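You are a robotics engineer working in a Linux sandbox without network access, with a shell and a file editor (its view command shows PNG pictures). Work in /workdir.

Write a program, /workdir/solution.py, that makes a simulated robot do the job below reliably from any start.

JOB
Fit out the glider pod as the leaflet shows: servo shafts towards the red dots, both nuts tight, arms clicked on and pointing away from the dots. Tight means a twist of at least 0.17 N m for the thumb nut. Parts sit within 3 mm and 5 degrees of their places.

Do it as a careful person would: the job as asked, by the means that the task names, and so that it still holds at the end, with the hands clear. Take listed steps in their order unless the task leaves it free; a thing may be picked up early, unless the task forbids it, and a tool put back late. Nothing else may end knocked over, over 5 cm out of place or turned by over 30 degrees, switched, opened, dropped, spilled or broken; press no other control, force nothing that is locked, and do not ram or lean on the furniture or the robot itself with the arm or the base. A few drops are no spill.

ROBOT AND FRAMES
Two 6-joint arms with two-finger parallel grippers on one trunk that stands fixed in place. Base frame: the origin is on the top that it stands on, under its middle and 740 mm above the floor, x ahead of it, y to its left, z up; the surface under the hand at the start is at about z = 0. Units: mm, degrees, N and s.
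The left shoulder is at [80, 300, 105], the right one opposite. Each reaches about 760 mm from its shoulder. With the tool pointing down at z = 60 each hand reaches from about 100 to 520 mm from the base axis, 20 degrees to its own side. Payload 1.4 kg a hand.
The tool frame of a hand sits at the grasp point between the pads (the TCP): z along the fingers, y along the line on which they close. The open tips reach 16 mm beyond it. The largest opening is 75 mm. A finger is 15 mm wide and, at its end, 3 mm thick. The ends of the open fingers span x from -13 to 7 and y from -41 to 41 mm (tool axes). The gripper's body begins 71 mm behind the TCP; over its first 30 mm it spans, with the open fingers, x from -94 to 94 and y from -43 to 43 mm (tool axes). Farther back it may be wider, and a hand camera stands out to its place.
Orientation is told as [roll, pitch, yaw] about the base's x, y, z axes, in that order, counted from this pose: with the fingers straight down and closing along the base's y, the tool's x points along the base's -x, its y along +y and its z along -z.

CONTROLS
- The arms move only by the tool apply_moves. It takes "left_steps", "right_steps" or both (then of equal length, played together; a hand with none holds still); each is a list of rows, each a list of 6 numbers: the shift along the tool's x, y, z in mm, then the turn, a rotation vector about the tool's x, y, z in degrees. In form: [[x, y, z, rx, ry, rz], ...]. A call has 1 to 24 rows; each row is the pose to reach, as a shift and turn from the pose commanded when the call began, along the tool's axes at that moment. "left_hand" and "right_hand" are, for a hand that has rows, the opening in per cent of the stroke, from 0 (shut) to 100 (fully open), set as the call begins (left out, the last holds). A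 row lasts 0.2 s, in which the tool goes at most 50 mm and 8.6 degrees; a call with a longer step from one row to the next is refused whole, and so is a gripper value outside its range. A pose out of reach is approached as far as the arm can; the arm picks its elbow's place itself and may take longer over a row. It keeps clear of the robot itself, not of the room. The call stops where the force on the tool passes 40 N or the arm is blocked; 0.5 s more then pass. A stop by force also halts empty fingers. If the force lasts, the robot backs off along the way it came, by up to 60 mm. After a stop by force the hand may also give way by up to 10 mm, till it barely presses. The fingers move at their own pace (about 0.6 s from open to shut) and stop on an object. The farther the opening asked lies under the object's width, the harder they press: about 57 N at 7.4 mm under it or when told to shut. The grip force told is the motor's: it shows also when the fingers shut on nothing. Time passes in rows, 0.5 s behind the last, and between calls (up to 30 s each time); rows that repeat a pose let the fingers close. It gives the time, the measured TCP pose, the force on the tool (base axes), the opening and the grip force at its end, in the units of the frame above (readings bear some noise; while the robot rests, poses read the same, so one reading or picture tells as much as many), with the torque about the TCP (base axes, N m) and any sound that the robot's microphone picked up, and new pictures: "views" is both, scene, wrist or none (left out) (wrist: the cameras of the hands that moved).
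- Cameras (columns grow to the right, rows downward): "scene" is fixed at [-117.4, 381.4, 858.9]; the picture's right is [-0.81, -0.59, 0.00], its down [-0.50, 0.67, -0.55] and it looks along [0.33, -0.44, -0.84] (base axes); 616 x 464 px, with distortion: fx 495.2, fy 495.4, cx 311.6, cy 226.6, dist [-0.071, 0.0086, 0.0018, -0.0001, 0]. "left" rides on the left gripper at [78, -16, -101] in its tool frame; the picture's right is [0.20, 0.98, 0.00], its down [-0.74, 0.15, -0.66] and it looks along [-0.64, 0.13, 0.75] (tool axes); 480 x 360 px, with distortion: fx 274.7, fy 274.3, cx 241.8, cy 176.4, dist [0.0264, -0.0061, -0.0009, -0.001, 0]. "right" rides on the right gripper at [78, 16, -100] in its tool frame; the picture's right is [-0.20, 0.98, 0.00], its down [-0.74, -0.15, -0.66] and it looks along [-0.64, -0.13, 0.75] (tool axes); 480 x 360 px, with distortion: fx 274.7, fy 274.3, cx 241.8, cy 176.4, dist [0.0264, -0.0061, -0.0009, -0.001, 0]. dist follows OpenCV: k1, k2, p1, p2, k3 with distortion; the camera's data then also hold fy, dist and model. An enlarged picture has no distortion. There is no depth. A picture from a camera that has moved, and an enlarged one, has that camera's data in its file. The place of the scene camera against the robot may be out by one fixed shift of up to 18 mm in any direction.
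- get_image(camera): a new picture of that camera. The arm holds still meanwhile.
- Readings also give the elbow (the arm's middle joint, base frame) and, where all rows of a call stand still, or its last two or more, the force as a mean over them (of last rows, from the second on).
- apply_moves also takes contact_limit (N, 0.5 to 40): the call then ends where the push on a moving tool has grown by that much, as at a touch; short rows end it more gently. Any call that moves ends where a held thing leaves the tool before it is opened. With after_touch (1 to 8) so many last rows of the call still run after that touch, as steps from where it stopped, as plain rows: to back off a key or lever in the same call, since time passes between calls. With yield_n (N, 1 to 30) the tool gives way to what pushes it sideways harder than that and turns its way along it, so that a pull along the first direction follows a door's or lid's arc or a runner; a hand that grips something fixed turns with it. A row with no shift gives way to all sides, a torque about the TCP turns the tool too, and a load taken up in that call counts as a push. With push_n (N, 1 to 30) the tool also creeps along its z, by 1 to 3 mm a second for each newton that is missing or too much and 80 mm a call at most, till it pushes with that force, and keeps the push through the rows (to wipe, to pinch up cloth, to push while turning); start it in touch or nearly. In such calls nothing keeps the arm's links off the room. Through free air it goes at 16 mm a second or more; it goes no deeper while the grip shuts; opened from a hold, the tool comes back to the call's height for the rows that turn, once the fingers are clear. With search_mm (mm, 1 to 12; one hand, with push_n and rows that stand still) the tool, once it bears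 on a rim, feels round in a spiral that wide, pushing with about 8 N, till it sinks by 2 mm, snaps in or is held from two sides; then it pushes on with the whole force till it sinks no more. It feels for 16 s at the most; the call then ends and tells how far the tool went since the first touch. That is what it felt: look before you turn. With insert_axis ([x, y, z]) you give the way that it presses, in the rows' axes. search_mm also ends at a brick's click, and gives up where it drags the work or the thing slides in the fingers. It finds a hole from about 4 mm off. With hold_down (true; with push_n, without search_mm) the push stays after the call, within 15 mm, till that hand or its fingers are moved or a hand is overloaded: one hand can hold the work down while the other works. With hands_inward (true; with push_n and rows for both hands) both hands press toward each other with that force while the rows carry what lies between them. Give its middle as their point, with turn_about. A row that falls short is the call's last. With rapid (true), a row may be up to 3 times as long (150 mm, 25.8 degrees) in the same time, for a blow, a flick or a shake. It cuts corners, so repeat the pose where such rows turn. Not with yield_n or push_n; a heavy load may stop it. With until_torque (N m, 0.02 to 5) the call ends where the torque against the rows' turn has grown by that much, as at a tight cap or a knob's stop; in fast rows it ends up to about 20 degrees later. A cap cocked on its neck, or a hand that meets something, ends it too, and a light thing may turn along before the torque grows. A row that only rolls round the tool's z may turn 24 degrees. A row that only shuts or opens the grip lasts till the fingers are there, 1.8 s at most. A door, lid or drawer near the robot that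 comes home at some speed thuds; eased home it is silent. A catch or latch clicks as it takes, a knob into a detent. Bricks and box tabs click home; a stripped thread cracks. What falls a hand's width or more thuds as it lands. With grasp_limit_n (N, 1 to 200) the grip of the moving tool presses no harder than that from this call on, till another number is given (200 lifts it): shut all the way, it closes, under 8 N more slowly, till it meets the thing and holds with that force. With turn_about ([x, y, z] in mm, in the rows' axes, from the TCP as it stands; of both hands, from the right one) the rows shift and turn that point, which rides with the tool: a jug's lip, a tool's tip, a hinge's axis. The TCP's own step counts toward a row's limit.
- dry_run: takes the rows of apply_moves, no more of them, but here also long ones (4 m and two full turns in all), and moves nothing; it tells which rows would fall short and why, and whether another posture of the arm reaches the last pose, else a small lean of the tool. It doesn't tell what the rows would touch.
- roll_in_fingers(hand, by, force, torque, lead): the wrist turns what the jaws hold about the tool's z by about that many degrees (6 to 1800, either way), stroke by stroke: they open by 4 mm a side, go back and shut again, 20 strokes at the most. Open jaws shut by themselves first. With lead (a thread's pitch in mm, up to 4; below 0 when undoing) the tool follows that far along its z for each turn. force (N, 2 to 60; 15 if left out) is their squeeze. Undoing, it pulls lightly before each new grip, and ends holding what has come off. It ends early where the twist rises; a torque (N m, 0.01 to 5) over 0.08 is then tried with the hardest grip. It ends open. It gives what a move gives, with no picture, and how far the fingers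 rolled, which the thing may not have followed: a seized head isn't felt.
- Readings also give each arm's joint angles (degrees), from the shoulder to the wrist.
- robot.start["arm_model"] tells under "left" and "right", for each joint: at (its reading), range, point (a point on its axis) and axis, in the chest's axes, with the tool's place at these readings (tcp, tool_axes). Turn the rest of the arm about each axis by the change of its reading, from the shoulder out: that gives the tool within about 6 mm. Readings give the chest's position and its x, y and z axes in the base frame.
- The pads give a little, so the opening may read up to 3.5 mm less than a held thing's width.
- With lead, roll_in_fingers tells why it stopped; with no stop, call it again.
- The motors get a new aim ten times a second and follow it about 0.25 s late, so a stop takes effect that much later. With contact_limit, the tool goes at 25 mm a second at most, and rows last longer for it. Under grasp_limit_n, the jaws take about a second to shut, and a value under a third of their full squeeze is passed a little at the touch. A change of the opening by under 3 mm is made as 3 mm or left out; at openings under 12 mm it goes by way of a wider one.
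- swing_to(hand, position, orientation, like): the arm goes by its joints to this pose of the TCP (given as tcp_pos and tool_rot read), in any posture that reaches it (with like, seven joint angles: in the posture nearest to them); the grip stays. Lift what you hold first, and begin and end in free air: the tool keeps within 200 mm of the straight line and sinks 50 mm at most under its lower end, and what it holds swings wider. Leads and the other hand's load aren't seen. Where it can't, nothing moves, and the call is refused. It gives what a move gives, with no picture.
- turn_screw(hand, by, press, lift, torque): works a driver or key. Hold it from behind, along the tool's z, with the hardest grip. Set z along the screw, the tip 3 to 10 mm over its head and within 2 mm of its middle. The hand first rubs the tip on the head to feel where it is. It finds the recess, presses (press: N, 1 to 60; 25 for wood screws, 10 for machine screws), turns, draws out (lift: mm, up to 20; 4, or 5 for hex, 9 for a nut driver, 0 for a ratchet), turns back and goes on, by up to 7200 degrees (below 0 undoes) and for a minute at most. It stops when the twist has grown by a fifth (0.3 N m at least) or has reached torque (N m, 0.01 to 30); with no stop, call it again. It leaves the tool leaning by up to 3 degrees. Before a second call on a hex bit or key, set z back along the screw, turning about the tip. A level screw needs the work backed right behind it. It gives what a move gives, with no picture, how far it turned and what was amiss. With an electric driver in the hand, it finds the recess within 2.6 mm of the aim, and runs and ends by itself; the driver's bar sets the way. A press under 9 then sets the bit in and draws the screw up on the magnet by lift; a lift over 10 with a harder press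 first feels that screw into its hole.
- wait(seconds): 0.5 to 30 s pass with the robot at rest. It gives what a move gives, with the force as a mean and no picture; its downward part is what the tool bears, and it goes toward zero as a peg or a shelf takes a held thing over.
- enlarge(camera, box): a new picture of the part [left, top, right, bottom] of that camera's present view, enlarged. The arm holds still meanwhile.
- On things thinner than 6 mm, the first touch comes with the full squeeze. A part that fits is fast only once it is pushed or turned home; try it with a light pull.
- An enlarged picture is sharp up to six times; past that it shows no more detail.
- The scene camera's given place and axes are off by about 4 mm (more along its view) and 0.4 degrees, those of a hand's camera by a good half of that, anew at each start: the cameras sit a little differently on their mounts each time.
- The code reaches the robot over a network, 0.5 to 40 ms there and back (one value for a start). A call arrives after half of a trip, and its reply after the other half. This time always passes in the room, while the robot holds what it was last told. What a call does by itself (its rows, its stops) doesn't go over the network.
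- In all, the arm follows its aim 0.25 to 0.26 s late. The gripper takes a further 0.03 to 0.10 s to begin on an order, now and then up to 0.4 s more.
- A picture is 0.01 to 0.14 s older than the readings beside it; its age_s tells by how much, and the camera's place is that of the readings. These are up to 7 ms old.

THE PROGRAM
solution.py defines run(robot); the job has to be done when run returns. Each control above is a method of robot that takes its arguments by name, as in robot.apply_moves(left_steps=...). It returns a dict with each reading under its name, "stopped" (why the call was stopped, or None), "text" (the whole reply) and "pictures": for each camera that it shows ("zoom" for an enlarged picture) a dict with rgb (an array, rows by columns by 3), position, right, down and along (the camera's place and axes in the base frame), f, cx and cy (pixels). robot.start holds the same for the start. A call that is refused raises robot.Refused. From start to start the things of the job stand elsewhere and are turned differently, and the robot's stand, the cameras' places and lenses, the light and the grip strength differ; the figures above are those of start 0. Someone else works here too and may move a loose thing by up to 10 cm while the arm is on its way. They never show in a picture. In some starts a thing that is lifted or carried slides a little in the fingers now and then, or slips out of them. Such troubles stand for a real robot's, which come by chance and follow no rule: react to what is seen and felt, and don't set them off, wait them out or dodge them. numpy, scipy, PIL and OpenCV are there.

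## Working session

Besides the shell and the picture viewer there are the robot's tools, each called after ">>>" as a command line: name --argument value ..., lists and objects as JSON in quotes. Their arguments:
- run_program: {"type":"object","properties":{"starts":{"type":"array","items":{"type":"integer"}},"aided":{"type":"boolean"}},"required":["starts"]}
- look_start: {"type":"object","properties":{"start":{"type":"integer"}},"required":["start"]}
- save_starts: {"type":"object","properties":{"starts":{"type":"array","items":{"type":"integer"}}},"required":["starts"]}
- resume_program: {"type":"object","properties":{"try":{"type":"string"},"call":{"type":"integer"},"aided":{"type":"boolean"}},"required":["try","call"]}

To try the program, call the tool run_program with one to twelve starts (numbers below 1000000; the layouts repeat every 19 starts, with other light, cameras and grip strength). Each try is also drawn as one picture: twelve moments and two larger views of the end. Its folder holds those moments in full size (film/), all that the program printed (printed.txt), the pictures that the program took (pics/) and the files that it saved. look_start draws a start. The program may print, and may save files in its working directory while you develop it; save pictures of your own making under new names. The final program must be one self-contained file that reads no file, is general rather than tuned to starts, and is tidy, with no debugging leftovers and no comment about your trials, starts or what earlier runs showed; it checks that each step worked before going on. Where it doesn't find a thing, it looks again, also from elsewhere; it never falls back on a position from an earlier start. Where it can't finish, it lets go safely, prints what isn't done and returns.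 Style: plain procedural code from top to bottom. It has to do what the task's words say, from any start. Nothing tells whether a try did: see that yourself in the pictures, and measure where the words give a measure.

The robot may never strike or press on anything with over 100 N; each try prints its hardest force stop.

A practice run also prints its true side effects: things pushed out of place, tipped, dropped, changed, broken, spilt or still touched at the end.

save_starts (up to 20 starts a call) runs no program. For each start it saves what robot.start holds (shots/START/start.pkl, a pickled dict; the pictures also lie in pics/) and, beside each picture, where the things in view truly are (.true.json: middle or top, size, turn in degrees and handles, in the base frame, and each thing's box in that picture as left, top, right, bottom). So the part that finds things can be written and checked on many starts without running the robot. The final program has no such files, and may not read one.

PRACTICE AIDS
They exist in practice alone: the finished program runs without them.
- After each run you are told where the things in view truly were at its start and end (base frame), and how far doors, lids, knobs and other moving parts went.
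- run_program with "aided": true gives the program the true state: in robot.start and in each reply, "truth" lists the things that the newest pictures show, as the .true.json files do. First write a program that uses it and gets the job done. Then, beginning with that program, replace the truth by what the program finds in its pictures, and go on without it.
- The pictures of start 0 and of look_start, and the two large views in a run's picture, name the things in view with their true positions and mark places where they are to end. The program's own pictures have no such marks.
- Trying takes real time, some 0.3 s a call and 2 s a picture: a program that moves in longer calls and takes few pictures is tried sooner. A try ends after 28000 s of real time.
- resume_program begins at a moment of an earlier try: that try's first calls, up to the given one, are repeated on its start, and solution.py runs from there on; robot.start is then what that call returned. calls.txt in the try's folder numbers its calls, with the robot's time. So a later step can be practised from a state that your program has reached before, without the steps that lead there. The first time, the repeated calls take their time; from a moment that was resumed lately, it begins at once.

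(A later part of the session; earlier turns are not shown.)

>>> run_program --starts '[245,246,247,248,249,250,251,252,253,254,257,258]'

```text
start 245: the program ran to its end; ended at 1318 s after 1188 calls; force stops 0; side effects: none; picture: runs/050_start245/film.png
truly, at the start (base frame, mm): standard servo middle [256.0, 293.0, 23.0], turned 45.0 degrees; standard servo middle [258.0, 108.0, 23.0], turned 21.0 degrees; standard servo middle [320.0, 121.0, 23.0], turned -161.0 degrees; clamp frame middle [314.0, -85.0, 18.0], turned -90.0 degrees; receiver battery middle [290.0, 211.0, 15.0], turned -170.0 degrees; servo arm middle [182.0, -243.0, 21.0], turned -90.0 degrees; servo arm middle [234.0, -243.0, 21.0], turned -90.0 degrees; servo arm middle [286.0, -243.0, 21.0], turned -90.0 degrees; thumb nut middle [121.0, -199.0, 7.0], turned -40.0 degrees; thumb nut middle [129.0, -355.0, 7.0], turned 127.0 degrees; top spar middle [294.0, 343.0, 15.0], turned 0.0 degrees; top spar middle [294.0, 374.0, 15.0], turned 0.0 degrees; trailing edge strip middle [294.0, 405.0, 18.0], turned 0.0 degrees; leading edge strip middle [294.0, 436.0, 20.0], turned 0.0 degrees; slotted spar middle [294.0, 467.0, 19.0], turned 0.0 degrees; slotted spar middle [294.0, 498.0, 19.0], turned 0.0 degrees
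truly, at the end (base frame, mm): standard servo middle [185.0, 0.0, 53.0], turned -90.0 degrees; standard servo middle [185.0, 45.0, 53.0], turned -90.0 degrees; standard servo middle [185.0, -45.0, 53.0], turned -90.0 degrees; clamp frame middle [185.0, 1.0, 60.0], turned -90.0 degrees; receiver battery middle [185.0, 152.0, 57.0], turned 90.0 degrees; servo arm middle [185.0, 0.0, 76.0], turned -90.0 degrees; servo arm middle [184.0, -45.0, 76.0], turned -89.0 degrees; servo arm middle [185.0, 45.0, 76.0], turned -90.0 degrees; thumb nut middle [185.0, -90.0, 69.0], turned -36.0 degrees; thumb nut middle [185.0, 90.0, 69.0], turned -135.0 degrees; top spar middle [294.0, 374.0, 15.0], turned 0.0 degrees; trailing edge strip middle [294.0, 405.0, 18.0], turned 0.0 degrees; top spar middle [294.0, 343.0, 15.0], turned 0.0 degrees; leading edge strip middle [294.0, 436.0, 20.0], turned 0.0 degrees; slotted spar middle [294.0, 467.0, 19.0], turned 0.0 degrees; slotted spar middle [294.0, 498.0, 19.0], turned 0.0 degrees
The pod is fitted out.

start 246: the program ran to its end; ended at 1233 s after 1210 calls; force stops 0; side effects: none; picture: runs/050_start246/film.png
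truly, at the start (base frame, mm): standard servo middle [479.0, 274.0, 23.0], turned -33.0 degrees; standard servo middle [448.0, 53.0, 23.0], turned 102.0 degrees; standard servo middle [348.0, 233.0, 23.0], turned -174.0 degrees; clamp frame middle [414.0, -85.0, 18.0], turned -90.0 degrees; receiver battery middle [494.0, -7.0, 15.0], turned -125.0 degrees; servo arm middle [282.0, -243.0, 21.0], turned -90.0 degrees; servo arm middle [334.0, -243.0, 21.0], turned -90.0 degrees; servo arm middle [386.0, -243.0, 21.0], turned -90.0 degrees; thumb nut middle [206.0, -199.0, 7.0], turned 34.0 degrees; thumb nut middle [268.0, -281.0, 15.0], turned -109.0 degrees; top spar middle [394.0, 343.0, 15.0], turned 0.0 degrees; top spar middle [394.0, 374.0, 15.0], turned 0.0 degrees; trailing edge strip middle [394.0, 405.0, 18.0], turned 0.0 degrees; leading edge strip middle [394.0, 436.0, 20.0], turned 0.0 degrees; slotted spar middle [394.0, 467.0, 19.0], turned 0.0 degrees; slotted spar middle [394.0, 498.0, 19.0], turned 0.0 degrees
truly, at the end (base frame, mm): standard servo middle [285.0, 0.0, 53.0], turned -90.0 degrees; standard servo middle [285.0, 45.0, 53.0], turned -90.0 degrees; standard servo middle [285.0, -45.0, 53.0], turned -90.0 degrees; clamp frame middle [284.0, 0.0, 60.0], turned -90.0 degrees; receiver battery middle [285.0, 153.0, 57.0], turned -90.0 degrees; servo arm middle [284.0, 45.0, 76.0], turned -90.0 degrees; servo arm middle [284.0, 0.0, 76.0], turned -91.0 degrees; servo arm middle [285.0, -45.0, 76.0], turned -90.0 degrees; thumb nut middle [285.0, -90.0, 69.0], turned -78.0 degrees; thumb nut middle [285.0, 90.0, 69.0], turned 139.0 degrees; top spar middle [394.0, 374.0, 15.0], turned 0.0 degrees; trailing edge strip middle [394.0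, 405.0, 18.0], turned 0.0 degrees; top spar middle [394.0, 343.0, 15.0], turned 0.0 degrees; leading edge strip middle [394.0, 436.0, 20.0], turned 0.0 degrees; slotted spar middle [394.0, 467.0, 19.0], turned 0.0 degrees; slotted spar middle [394.0, 498.0, 19.0], turned 0.0 degrees
The pod is fitted out.

start 247: the program ran to its end; ended at 1192 s after 1032 calls; force stops 0; side effects: none; picture: runs/050_start247/film.png
truly, at the start (base frame, mm): standard servo middle [398.0, -132.0, 23.0], turned -71.0 degrees; standard servo middle [324.0, 120.0, 23.0], turned 137.0 degrees; clamp frame middle [314.0, -85.0, 18.0], turned -90.0 degrees; receiver battery middle [245.0, 281.0, 15.0], turned -135.0 degrees; servo arm middle [182.0, -243.0, 21.0], turned -90.0 degrees; servo arm middle [234.0, -243.0, 21.0], turned -90.0 degrees; servo arm middle [286.0, -243.0, 21.0], turned -90.0 degrees; thumb nut middle [404.0, -300.0, 7.0], turned 134.0 degrees; thumb nut middle [226.0, -365.0, 7.0], turned -72.0 degrees; top spar middle [294.0, 343.0, 15.0], turned 0.0 degrees; top spar middle [294.0, 374.0, 15.0], turned 0.0 degrees; trailing edge strip middle [294.0, 405.0, 18.0], turned 0.0 degrees; leading edge strip middle [294.0, 436.0, 20.0], turned 0.0 degrees; slotted spar middle [294.0, 467.0, 19.0], turned 0.0 degrees; slotted spar middle [294.0, 498.0, 19.0], turned 0.0 degrees; glider leaflet middle [543.0, -30.0, 133.0], turned -90.0 degrees
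truly, at the end (base frame, mm): standard servo middle [185.0, 45.0, 53.0], turned -90.0 degrees; standard servo middle [185.0, -45.0, 53.0], turned -90.0 degrees; standard servo middle [185.0, 0.0, 53.0], turned -90.0 degrees; clamp frame middle [185.0, 1.0, 60.0], turned -90.0 degrees; receiver battery middle [185.0, 152.0, 57.0], turned 90.0 degrees; servo arm middle [184.0, -45.0, 76.0], turned -89.0 degrees; servo arm middle [184.0, 45.0, 76.0], turned -90.0 degrees; servo arm middle [184.0, 0.0, 76.0], turned -90.0 degrees; thumb nut middle [185.0, -90.0, 69.0], turned -166.0 degrees; thumb nut middle [185.0, 90.0, 69.0], turned 51.0 degrees; trailing edge strip middle [294.0, 405.0, 18.0], turned 0.0 degrees; top spar middle [294.0, 374.0, 15.0], turned 0.0 degrees; top spar middle [294.0, 343.0, 15.0], turned 0.0 degrees; leading edge strip middle [294.0, 436.0, 20.0], turned 0.0 degrees; slotted spar middle [294.0, 467.0, 19.0], turned 0.0 degrees; slotted spar middle [294.0, 498.0, 19.0], turned 0.0 degrees
The pod is fitted out.

start 248: the program ran to its end; ended at 1230 s after 1079 calls; force stops 0; side effects: none; picture: runs/050_start248/film.png
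truly, at the start (base frame, mm): standard servo middle [464.0, 234.0, 23.0], turned 32.0 degrees; standard servo middle [395.0, 51.0, 23.0], turned -107.0 degrees; standard servo middle [419.0, 136.0, 23.0], turned -106.0 degrees; clamp frame middle [414.0, -85.0, 18.0], turned -90.0 degrees; receiver battery middle [397.0, 225.0, 15.0], turned 45.0 degrees; servo arm middle [282.0, -243.0, 21.0], turned -90.0 degrees; servo arm middle [334.0, -243.0, 21.0], turned -90.0 degrees; servo arm middle [386.0, -243.0, 21.0], turned -90.0 degrees; thumb nut middle [483.0, -55.0, 7.0], turned 13.0 degrees; thumb nut middle [243.0, -318.0, 7.0], turned -38.0 degrees; top spar middle [394.0, 343.0, 15.0], turned 0.0 degrees; top spar middle [394.0, 374.0, 15.0], turned 0.0 degrees; trailing edge strip middle [394.0, 405.0, 18.0], turned 0.0 degrees; leading edge strip middle [394.0, 436.0, 20.0], turned 0.0 degrees; slotted spar middle [394.0, 467.0, 19.0], turned 0.0 degrees; slotted spar middle [394.0, 498.0, 19.0], turned 0.0 degrees
truly, at the end (base frame, mm): standard servo middle [285.0, 45.0, 53.0], turned -90.0 degrees; standard servo middle [285.0, 0.0, 53.0], turned -90.0 degrees; standard servo middle [285.0, -45.0, 53.0], turned -90.0 degrees; clamp frame middle [285.0, 1.0, 60.0], turned 90.0 degrees; receiver battery middle [285.0, 152.0, 57.0], turned -90.0 degrees; servo arm middle [284.0, 45.0, 76.0], turned -89.0 degrees; servo arm middle [284.0, 0.0, 76.0], turned -89.0 degrees; servo arm middle [284.0, -45.0, 76.0], turned -90.0 degrees; thumb nut middle [285.0, 90.0, 69.0], turned 15.0 degrees; thumb nut middle [285.0, -90.0, 69.0], turned -116.0 degrees; top spar middle [394.0, 374.0, 15.0], turned 0.0 degrees; trailing edge strip middle [394.0,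 405.0, 18.0], turned 0.0 degrees; top spar middle [394.0, 343.0, 15.0], turned 0.0 degrees; leading edge strip middle [394.0, 436.0, 20.0], turned 0.0 degrees; slotted spar middle [394.0, 467.0, 19.0], turned 0.0 degrees; slotted spar middle [394.0, 498.0, 19.0], turned 0.0 degrees
The pod is fitted out.

start 249: the program ran to its end; ended at 1230 s after 1022 calls; force stops 0; side effects: none; picture: runs/050_start249/film.png
truly, at the start (base frame, mm): standard servo middle [388.0, 82.0, 23.0], turned 47.0 degrees; standard servo middle [323.0, 241.0, 23.0], turned -85.0 degrees; standard servo middle [341.0, -197.0, 23.0], turned -41.0 degrees; clamp frame middle [414.0, -85.0, 18.0], turned -90.0 degrees; receiver battery middle [511.0, 268.0, 15.0], turned -158.0 degrees; servo arm middle [282.0, -243.0, 21.0], turned -90.0 degrees; servo arm middle [334.0, -243.0, 21.0], turned -90.0 degrees; servo arm middle [386.0, -243.0, 21.0], turned -90.0 degrees; thumb nut middle [191.0, -229.0, 7.0], turned 152.0 degrees; thumb nut middle [472.0, -175.0, 7.0], turned -85.0 degrees; top spar middle [394.0, 343.0, 15.0], turned 0.0 degrees; top spar middle [394.0, 374.0, 15.0], turned 0.0 degrees; trailing edge strip middle [394.0, 405.0, 18.0], turned 0.0 degrees; leading edge strip middle [394.0, 436.0, 20.0], turned 0.0 degrees; slotted spar middle [394.0, 467.0, 19.0], turned 0.0 degrees; slotted spar middle [394.0, 498.0, 19.0], turned 0.0 degrees
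truly, at the end (base frame, mm): standard servo middle [285.0, 45.0, 53.0], turned -90.0 degrees; standard servo middle [285.0, 0.0, 53.0], turned -90.0 degrees; standard servo middle [285.0, -45.0, 53.0], turned -90.0 degrees; clamp frame middle [285.0, 1.0, 60.0], turned -90.0 degrees; receiver battery middle [284.0, 153.0, 57.0], turned 90.0 degrees; servo arm middle [284.0, 45.0, 76.0], turned -90.0 degrees; servo arm middle [284.0, 0.0, 76.0], turned -89.0 degrees; servo arm middle [285.0, -45.0, 76.0], turned -90.0 degrees; thumb nut middle [285.0, -90.0, 69.0], turned 71.0 degrees; thumb nut middle [285.0, 90.0, 69.0], turned 174.0 degrees; top spar middle [394.0, 374.0, 15.0], turned 0.0 degrees; top spar middle [394.0, 343.0, 15.0], turned 0.0 degrees; trailing edge strip middle [394.0, 405.0, 18.0], turned 0.0 degrees; leading edge strip middle [394.0, 436.0, 20.0], turned 0.0 degrees; slotted spar middle [394.0, 467.0, 19.0], turned 0.0 degrees; slotted spar middle [394.0, 498.0, 19.0], turned 0.0 degrees
The pod is fitted out.

start 250: the program ran to its end; ended at 1229 s after 993 calls; force stops 0; side effects: none; picture: runs/050_start250/film.png
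truly, at the start (base frame, mm): standard servo middle [152.0, 159.0, 23.0], turned -113.0 degrees; standard servo middle [307.0, 97.0, 23.0], turned 35.0 degrees; standard servo middle [401.0, -82.0, 23.0], turned 45.0 degrees; clamp frame middle [314.0, -185.0, 18.0], turned -90.0 degrees; receiver battery middle [289.0, -37.0, 15.0], turned 66.0 degrees; servo arm middle [182.0, -343.0, 21.0], turned -90.0 degrees; servo arm middle [234.0, -343.0, 21.0], turned -90.0 degrees; servo arm middle [286.0, -343.0, 21.0], turned -90.0 degrees; thumb nut middle [241.0, -278.0, 7.0], turned -135.0 degrees; thumb nut middle [380.0, -350.0, 7.0], turned -139.0 degrees; trailing edge strip middle [294.0, 305.0, 18.0], turned 0.0 degrees; top spar middle [294.0, 274.0, 15.0], turned 0.0 degrees; leading edge strip middle [294.0, 336.0, 20.0], turned 0.0 degrees; top spar middle [294.0, 243.0, 15.0], turned 0.0 degrees; slotted spar middle [294.0, 367.0, 19.0], turned 0.0 degrees; slotted spar middle [294.0, 398.0, 19.0], turned 0.0 degrees
truly, at the end (base frame, mm): standard servo middle [185.0, -55.0, 53.0], turned -90.0 degrees; standard servo middle [185.0, -145.0, 53.0], turned -90.0 degrees; standard servo middle [185.0, -100.0, 53.0], turned -90.0 degrees; clamp frame middle [186.0, -101.0, 60.0], turned 90.0 degrees; receiver battery middle [186.0, 52.0, 57.0], turned 90.0 degrees; servo arm middle [184.0, -55.0, 76.0], turned -92.0 degrees; servo arm middle [184.0, -100.0, 76.0], turned -89.0 degrees; servo arm middle [185.0, -145.0, 76.0], turned -89.0 degrees; thumb nut middle [185.0, -190.0, 69.0], turned -79.0 degrees; thumb nut middle [185.0, -10.0, 69.0], turned 140.0 degrees; slotted spar middle [294.0, 367.0, 19.0], turned 0.0 degrees; slotted spar middle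 [294.0, 398.0, 19.0], turned 0.0 degrees; leading edge strip middle [294.0, 336.0, 20.0], turned 0.0 degrees; trailing edge strip middle [294.0, 305.0, 18.0], turned 0.0 degrees; top spar middle [294.0, 274.0, 15.0], turned 0.0 degrees; top spar middle [294.0, 243.0, 15.0], turned 0.0 degrees
The pod is fitted out.

start 251: the program ran to its end; ended at 1179 s after 932 calls; force stops 0; side effects: none; picture: runs/050_start251/film.png
truly, at the start (base frame, mm): standard servo middle [403.0, -26.0, 23.0], turned 162.0 degrees; standard servo middle [346.0, 158.0, 23.0], turned -53.0 degrees; standard servo middle [477.0, 23.0, 23.0], turned -149.0 degrees; clamp frame middle [414.0, -185.0, 18.0], turned -90.0 degrees; receiver battery middle [487.0, 98.0, 15.0], turned 79.0 degrees; servo arm middle [282.0, -343.0, 21.0], turned -90.0 degrees; servo arm middle [334.0, -343.0, 21.0], turned -90.0 degrees; servo arm middle [386.0, -343.0, 21.0], turned -90.0 degrees; thumb nut middle [466.0, -384.0, 7.0], turned 119.0 degrees; thumb nut middle [221.0, -276.0, 7.0], turned 153.0 degrees; trailing edge strip middle [394.0, 305.0, 18.0], turned 0.0 degrees; top spar middle [394.0, 274.0, 15.0], turned 0.0 degrees; leading edge strip middle [394.0, 336.0, 20.0], turned 0.0 degrees; top spar middle [394.0, 243.0, 15.0], turned 0.0 degrees; slotted spar middle [394.0, 367.0, 19.0], turned 0.0 degrees; slotted spar middle [394.0, 398.0, 19.0], turned 0.0 degrees
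truly, at the end (base frame, mm): standard servo middle [285.0, -100.0, 53.0], turned -90.0 degrees; standard servo middle [285.0, -145.0, 53.0], turned -90.0 degrees; standard servo middle [285.0, -55.0, 53.0], turned -90.0 degrees; clamp frame middle [286.0, -99.0, 60.0], turned 90.0 degrees; receiver battery middle [285.0, 51.0, 57.0], turned -90.0 degrees; servo arm middle [285.0, -55.0, 76.0], turned -90.0 degrees; servo arm middle [285.0, -100.0, 76.0], turned -91.0 degrees; servo arm middle [285.0, -145.0, 76.0], turned -90.0 degrees; thumb nut middle [285.0, -190.0, 69.0], turned 125.0 degrees; thumb nut middle [285.0, -10.0, 69.0], turned -82.0 degrees; slotted spar middle [394.0, 398.0, 19.0], turned 0.0 degrees; leading edge strip middle [394.0, 336.0, 20.0], turned 0.0 degrees; trailing edge strip middle [394.0, 305.0, 18.0], turned 0.0 degrees; top spar middle [394.0, 274.0, 15.0], turned 0.0 degrees; top spar middle [394.0, 243.0, 15.0], turned 0.0 degrees
The pod is fitted out.

start 252: the program ran to its end; ended at 1215 s after 1002 calls; force stops 0; side effects: none; picture: runs/050_start252/film.png
truly, at the start (base frame, mm): standard servo middle [408.0, 261.0, 23.0], turned 137.0 degrees; standard servo middle [337.0, 189.0, 23.0], turned -28.0 degrees; standard servo middle [264.0, 288.0, 23.0], turned 23.0 degrees; clamp frame middle [314.0, -85.0, 18.0], turned -90.0 degrees; receiver battery middle [300.0, 97.0, 15.0], turned -119.0 degrees; servo arm middle [182.0, -243.0, 21.0], turned -90.0 degrees; servo arm middle [234.0, -243.0, 21.0], turned -90.0 degrees; servo arm middle [286.0, -243.0, 21.0], turned -90.0 degrees; thumb nut middle [275.0, -360.0, 7.0], turned 73.0 degrees; thumb nut middle [411.0, -44.0, 7.0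], turned -101.0 degrees; top spar middle [294.0, 343.0, 15.0], turned 0.0 degrees; top spar middle [294.0, 374.0, 15.0], turned 0.0 degrees; trailing edge strip middle [294.0, 405.0, 18.0], turned 0.0 degrees; leading edge strip middle [294.0, 436.0, 20.0], turned 0.0 degrees; slotted spar middle [294.0, 467.0, 19.0], turned 0.0 degrees; slotted spar middle [294.0, 498.0, 19.0], turned 0.0 degrees
truly, at the end (base frame, mm): standard servo middle [185.0, 45.0, 53.0], turned -90.0 degrees; standard servo middle [185.0, -45.0, 53.0], turned -90.0 degrees; standard servo middle [185.0, 0.0, 53.0], turned -90.0 degrees; clamp frame middle [185.0, 1.0, 60.0], turned -90.0 degrees; receiver battery middle [185.0, 151.0, 57.0], turned 90.0 degrees; servo arm middle [185.0, -45.0, 76.0], turned -90.0 degrees; servo arm middle [185.0, 45.0, 76.0], turned -89.0 degrees; servo arm middle [184.0, 0.0, 76.0], turned -90.0 degrees; thumb nut middle [185.0, -90.0, 69.0], turned 147.0 degrees; thumb nut middle [185.0, 90.0, 69.0], turned -55.0 degrees; top spar middle [294.0, 374.0, 15.0], turned 0.0 degrees; trailing edge strip middle [294.0, 405.0, 18.0], turned 0.0 degrees; top spar middle [294.0, 343.0, 15.0], turned 0.0 degrees; leading edge strip middle [294.0, 436.0, 20.0], turned 0.0 degrees; slotted spar middle [294.0, 467.0, 19.0], turned 0.0 degrees; slotted spar middle [294.0, 498.0, 19.0], turned 0.0 degrees
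The pod is fitted out.

start 253: the program ran to its end; ended at 1428 s after 1230 calls; force stops 0; side effects: none; picture: runs/050_start253/film.png
truly, at the start (base frame, mm): standard servo middle [451.0, 36.0, 23.0], turned -123.0 degrees; standard servo middle [308.0, 164.0, 23.0], turned 163.0 degrees; standard servo middle [507.0, 335.0, 23.0], turned 77.0 degrees; clamp frame middle [364.0, -35.0, 18.0], turned -90.0 degrees; receiver battery middle [417.0, 265.0, 15.0], turned 14.0 degrees; servo arm middle [232.0, -193.0, 21.0], turned -90.0 degrees; servo arm middle [284.0, -193.0, 21.0], turned -90.0 degrees; servo arm middle [336.0, -193.0, 21.0], turned -90.0 degrees; thumb nut middle [356.0, 103.0, 7.0], turned -13.0 degrees; thumb nut middle [52.0, -100.0, 7.0], turned 97.0 degrees; top spar middle [344.0, 393.0, 15.0], turned 0.0 degrees; top spar middle [344.0, 424.0, 15.0], turned 0.0 degrees; trailing edge strip middle [344.0, 455.0, 18.0], turned 0.0 degrees; leading edge strip middle [344.0, 486.0, 20.0], turned 0.0 degrees; slotted spar middle [344.0, 517.0, 19.0], turned 0.0 degrees; slotted spar middle [344.0, 548.0, 19.0], turned 0.0 degrees
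truly, at the end (base frame, mm): standard servo middle [235.0, 5.0, 53.0], turned -90.0 degrees; standard servo middle [235.0, 95.0, 53.0], turned -90.0 degrees; standard servo middle [235.0, 50.0, 53.0], turned -90.0 degrees; clamp frame middle [234.0, 50.0, 60.0], turned -90.0 degrees; receiver battery middle [236.0, 201.0, 57.0], turned -90.0 degrees; servo arm middle [234.0, 51.0, 76.0], turned -92.0 degrees; servo arm middle [235.0, 95.0, 76.0], turned -89.0 degrees; servo arm middle [234.0, 5.0, 76.0], turned -91.0 degrees; thumb nut middle [235.0, -40.0, 69.0], turned -173.0 degrees; thumb nut middle [235.0, 140.0, 69.0], turned 155.0 degrees; top spar middle [344.0, 393.0, 15.0], turned 0.0 degrees; top spar middle [344.0, 424.0, 15.0], turned 0.0 degrees; trailing edge strip middle [344.0, 455.0, 18.0], turned 0.0 degrees; leading edge strip middle [344.0, 486.0, 20.0], turned 0.0 degrees; slotted spar middle [344.0, 517.0, 19.0], turned 0.0 degrees; slotted spar middle [344.0, 548.0, 19.0], turned 0.0 degrees
The pod is fitted out.

start 254: the program ran to its end; ended at 1232 s after 1001 calls; force stops 0; side effects: none; picture: runs/050_start254/film.png
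truly, at the start (base frame, mm): standard servo middle [303.0, 262.0, 23.0], turned -162.0 degrees; standard servo middle [482.0, 133.0, 23.0], turned -111.0 degrees; clamp frame middle [414.0, -85.0, 18.0], turned -90.0 degrees; receiver battery middle [496.0, -5.0, 15.0], turned -110.0 degrees; servo arm middle [282.0, -243.0, 21.0], turned -90.0 degrees; servo arm middle [334.0, -243.0, 21.0], turned -90.0 degrees; servo arm middle [386.0, -243.0, 21.0], turned -90.0 degrees; thumb nut middle [496.0, -155.0, 7.0], turned -139.0 degrees; thumb nut middle [357.0, -166.0, 7.0], turned -6.0 degrees; top spar middle [394.0, 343.0, 15.0], turned 0.0 degrees; top spar middle [394.0, 374.0, 15.0], turned 0.0 degrees; trailing edge strip middle [394.0, 405.0, 18.0], turned 0.0 degrees; leading edge strip middle [394.0, 436.0, 20.0], turned 0.0 degrees; slotted spar middle [394.0, 467.0, 19.0], turned 0.0 degrees; slotted spar middle [394.0, 498.0, 19.0], turned 0.0 degrees; wing joiner rod middle [467.0, 625.0, 24.0], turned -90.0 degrees
truly, at the end (base frame, mm): standard servo middle [285.0, 45.0, 53.0], turned -90.0 degrees; standard servo middle [285.0, 0.0, 53.0], turned -90.0 degrees; standard servo middle [285.0, -45.0, 53.0], turned -90.0 degrees; clamp frame middle [285.0, 1.0, 60.0], turned -90.0 degrees; receiver battery middle [285.0, 153.0, 57.0], turned -90.0 degrees; servo arm middle [285.0, 45.0, 76.0], turned -90.0 degrees; servo arm middle [285.0, 1.0, 76.0], turned -92.0 degrees; servo arm middle [284.0, -44.0, 76.0], turned -92.0 degrees; thumb nut middle [285.0, -90.0, 69.0], turned -43.0 degrees; thumb nut middle [285.0, 90.0, 69.0], turned 29.0 degrees; top spar middle [394.0, 374.0, 15.0], turned 0.0 degrees; trailing edge strip middle [394.0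, 405.0, 18.0], turned 0.0 degrees; top spar middle [394.0, 343.0, 15.0], turned 0.0 degrees; leading edge strip middle [394.0, 436.0, 20.0], turned 0.0 degrees; slotted spar middle [394.0, 467.0, 19.0], turned 0.0 degrees; slotted spar middle [394.0, 498.0, 19.0], turned 0.0 degrees
The pod is fitted out.

start 257: the program ran to its end; ended at 1491 s after 1344 calls; force stops 0; side effects: none; picture: runs/050_start257/film.png
truly, at the start (base frame, mm): standard servo middle [350.0, 331.0, 23.0], turned -117.0 degrees; standard servo middle [397.0, 216.0, 23.0], turned 125.0 degrees; standard servo middle [546.0, 315.0, 23.0], turned -169.0 degrees; clamp frame middle [414.0, -35.0, 18.0], turned -90.0 degrees; receiver battery middle [267.0, 314.0, 15.0], turned -20.0 degrees; servo arm middle [282.0, -193.0, 21.0], turned -90.0 degrees; servo arm middle [334.0, -193.0, 21.0], turned -90.0 degrees; servo arm middle [386.0, -193.0, 21.0], turned -90.0 degrees; thumb nut middle [271.0, -335.0, 7.0], turned 26.0 degrees; thumb nut middle [475.0, -190.0, 7.0], turned -93.0 degrees; top spar middle [394.0, 393.0, 15.0], turned 0.0 degrees; top spar middle [394.0, 424.0, 15.0], turned 0.0 degrees; trailing edge strip middle [394.0, 455.0, 18.0], turned 0.0 degrees; leading edge strip middle [394.0, 486.0, 20.0], turned 0.0 degrees; slotted spar middle [394.0, 517.0, 19.0], turned 0.0 degrees; slotted spar middle [394.0, 548.0, 19.0], turned 0.0 degrees
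truly, at the end (base frame, mm): standard servo middle [285.0, 5.0, 53.0], turned -90.0 degrees; standard servo middle [285.0, 95.0, 53.0], turned -90.0 degrees; standard servo middle [285.0, 50.0, 53.0], turned -90.0 degrees; clamp frame middle [286.0, 50.0, 60.0], turned -90.0 degrees; receiver battery middle [286.0, 202.0, 57.0], turned -90.0 degrees; servo arm middle [285.0, 95.0, 76.0], turned -90.0 degrees; servo arm middle [285.0, 50.0, 76.0], turned -90.0 degrees; servo arm middle [284.0, 5.0, 76.0], turned -89.0 degrees; thumb nut middle [285.0, -40.0, 69.0], turned -87.0 degrees; thumb nut middle [285.0, 140.0, 69.0], turned -82.0 degrees; top spar middle [394.0, 393.0, 15.0], turned 0.0 degrees; top spar middle [394.0, 424.0, 15.0], turned 0.0 degrees; trailing edge strip middle [394.0, 455.0, 18.0], turned 0.0 degrees; leading edge strip middle [394.0, 486.0, 20.0], turned 0.0 degrees; slotted spar middle [394.0, 517.0, 19.0], turned 0.0 degrees; slotted spar middle [394.0, 548.0, 19.0], turned 0.0 degrees
The pod is fitted out.

start 258: the program ran to its end; ended at 1206 s after 923 calls; force stops 0; side effects: none; picture: runs/050_start258/film.png
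truly, at the start (base frame, mm): standard servo middle [355.0, 378.0, 23.0], turned -128.0 degrees; standard servo middle [438.0, 341.0, 23.0], turned -5.0 degrees; standard servo middle [472.0, 127.0, 23.0], turned 4.0 degrees; clamp frame middle [414.0, 15.0, 18.0], turned -90.0 degrees; receiver battery middle [391.0, 184.0, 15.0], turned -105.0 degrees; servo arm middle [282.0, -143.0, 21.0], turned -90.0 degrees; servo arm middle [334.0, -143.0, 21.0], turned -90.0 degrees; servo arm middle [386.0, -143.0, 21.0], turned -90.0 degrees; thumb nut middle [335.0, -179.0, 15.0], turned -165.0 degrees; thumb nut middle [353.0, -8.0, 7.0], turned -139.0 degrees; top spar middle [394.0, 443.0, 15.0], turned 0.0 degrees; top spar middle [394.0, 474.0, 15.0], turned 0.0 degrees; trailing edge strip middle [394.0, 505.0, 18.0], turned 0.0 degrees; leading edge strip middle [394.0, 536.0, 20.0], turned 0.0 degrees; slotted spar middle [394.0, 567.0, 19.0], turned 0.0 degrees; glider leaflet middle [654.0, 115.0, 133.0], turned -90.0 degrees
truly, at the end (base frame, mm): standard servo middle [285.0, 100.0, 53.0], turned -90.0 degrees; standard servo middle [285.0, 145.0, 53.0], turned -90.0 degrees; standard servo middle [285.0, 55.0, 53.0], turned -90.0 degrees; clamp frame middle [285.0, 100.0, 60.0], turned -90.0 degrees; receiver battery middle [285.0, 252.0, 57.0], turned 90.0 degrees; servo arm middle [285.0, 145.0, 76.0], turned -91.0 degrees; servo arm middle [285.0, 100.0, 76.0], turned -89.0 degrees; servo arm middle [285.0, 55.0, 76.0], turned -89.0 degrees; thumb nut middle [285.0, 10.0, 69.0], turned -100.0 degrees; thumb nut middle [285.0, 190.0, 69.0], turned 156.0 degrees; top spar middle [394.0, 443.0, 15.0], turned 0.0 degrees; top spar middle [394.0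, 474.0, 15.0], turned 0.0 degrees; trailing edge strip middle [394.0, 505.0, 18.0], turned 0.0 degrees; leading edge strip middle [394.0, 536.0, 20.0], turned 0.0 degrees; slotted spar middle [394.0, 567.0, 19.0], turned 0.0 degrees; slotted spar middle [394.0, 598.0, 19.0], turned 0.0 degrees
The pod is fitted out.
```

```bash
cd /workdir && ls && wc -l src/*.py && OMP_NUM_THREADS=1 python tmp/sm.py 050 | head -150
```

```text
__pycache__
build.sh
dev.sh
pics
runs
shots
solution.py
src
src_020
src_022
src_025
src_032
src_034
src_038
src_047
src_048
src_050
start0
tmp
   176 src/a_base.py
   135 src/b_edges.py
   209 src/c_vision.py
   146 src/c_wshapes.py
   243 src/d_motion.py
   310 src/e_find.py
   433 src/f_handle.py
   165 src/g_fit.py
   104 src/h_main.py
    45 src/x_dev.py
    35 src/x_drop.py
    32 src/x_drop2.py
    39 src/x_drop3.py
    20 src/x_dry.py
    71 src/x_exp.py
     6 src/x_force.py
    30 src/x_pos.py
     1 src/x_res.py
    13 src/x_sw.py
    20 src/x_t1.py
  2233 total
245 The pod is fitted out. ::  |s#143L  |s#203L  |s#246L relay  |s#276L  |f#315R  |n#413R  |n#597R/-37 relay  |n#677R relay  |n#774L g  |a#953R  |a#1003R  |a#1049R  |b#1117L
246 The pod is fitted out. ::  |s#123L/12  |s#174L  |s#212L/12 relay  |s#241L  |f#284R  |n#463R  |n#674R relay  |n#789L g  |a#958R  |a#1017R  |a#1083R  |b#1131R/24
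247 The pod is fitted out. ::  |s#121L  |s#170L  |s#209R/12  |f#251R  |n#369R g  |n#592R relay  |n#621L g  |a#793R  |a#844R  |a#896R  |b#959L
248 The pod is fitted out. ::  |s#123L/12  |s#159L g  |s#199L relay g  |s#230L  |f#276R  |n#395R  |n#550R relay  |n#660L g  |a#829R  |a#883R  |a#950R  |b#1009L
249 The pod is fitted out. ::  |s#123R  |s#171L  |s#221L relay  |s#280R  |f#321R  |n#423R  |n#577R relay g  |n#608L g g  |a#780R  |a#834R  |a#903R  |b#955L/12
250 The pod is fitted out. ::  |s#140R/12  |s#193R  |s#245R/12  |f#285R  |n#397R  |n#537R PICK!  |n#579R g  |a#744R  |a#809R  |a#858R/-12  |b#914R
251 The pod is fitted out. ::  |s#119L/-12  |s#161L/12 g  |s#205L/24 g  |f#246R  |n#329R  |n#499R g  |a#677R g  |a#742R  |a#799R  |b#858L
252 The pod is fitted out. ::  |s#142L  |s#202L  |s#245L  |f#289R  |n#423R  |n#563R relay  |n#591L g  |a#767R  |a#827R  |a#885R  |b#934L
253 The pod is fitted out. ::  |s#120L/12  |s#157L/24 STOP(#170 the held thing left the tool; the commanded pose) PICK!  |s#186L relay STOP(#204 the held thing left the tool; the commanded pose)  |s#236L relay  |s#264L survey survey  |s#358L/24  |f#397L PICK!  |f#425R  |n#553L  |n#762L g  |a#939R  |a#1012R  |a#1077R/12 g re  |b#1163L
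254 The pod is fitted out. ::  |s#127L/12  |s#172L/24  |s#217L/24  |f#258R  |n#302R STOP(#320 the held thing left the tool; the commanded pose)  |n#336R  |n#485R/-12 relay  |n#586L g  |a#749R  |a#812R  |a#867R  |b#930R/24 g
257 The pod is fitted out. ::  |s#120L  |s#163L/24 g  |s#224L relay g PICK! STOP(#244 the held thing left the tool; the commanded pose)  |s#271L  |f#309R  |n#430R  |n#570R relay g g STOP(#593 the held thing left the tool; the commanded pose)  |n#625R/50 relay  |n#673R relay  |n#721R/50 relay  |n#774R relay  |n#904L g g  |a#1070R  |a#1119R/12  |a#1183R/12 re  |b#1279L
258 The pod is fitted out. ::  |s#119L  |s#155L  |s#205L  |f#248L g  |n#305R  |n#438L g re g  |a#612R/12 re  |a#702L/24 PICK!  |a#731R/24  |a#794L/24  |b#855L
```

```bash
cd /workdir && cat build.sh dev.sh
```

```text
#!/bin/bash
# build.sh [extra dev files]: concatenates the sources into solution.py
cd /workdir
cat src/[a-h]_*.py "$@" > solution.py && python -m py_compile solution.py && wc -l solution.py
#!/bin/bash
# dev.sh [RUN CALL]: builds the logging version, optionally resuming from a checkpoint
cd /workdir
if [ -n "$1" ]; then echo "RESUME=('$1',$2)" > src/x_res.py; else echo "RESUME=None" > src/x_res.py; fi
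./build.sh src/x_dev.py src/x_exp.py src/x_res.py; date
```

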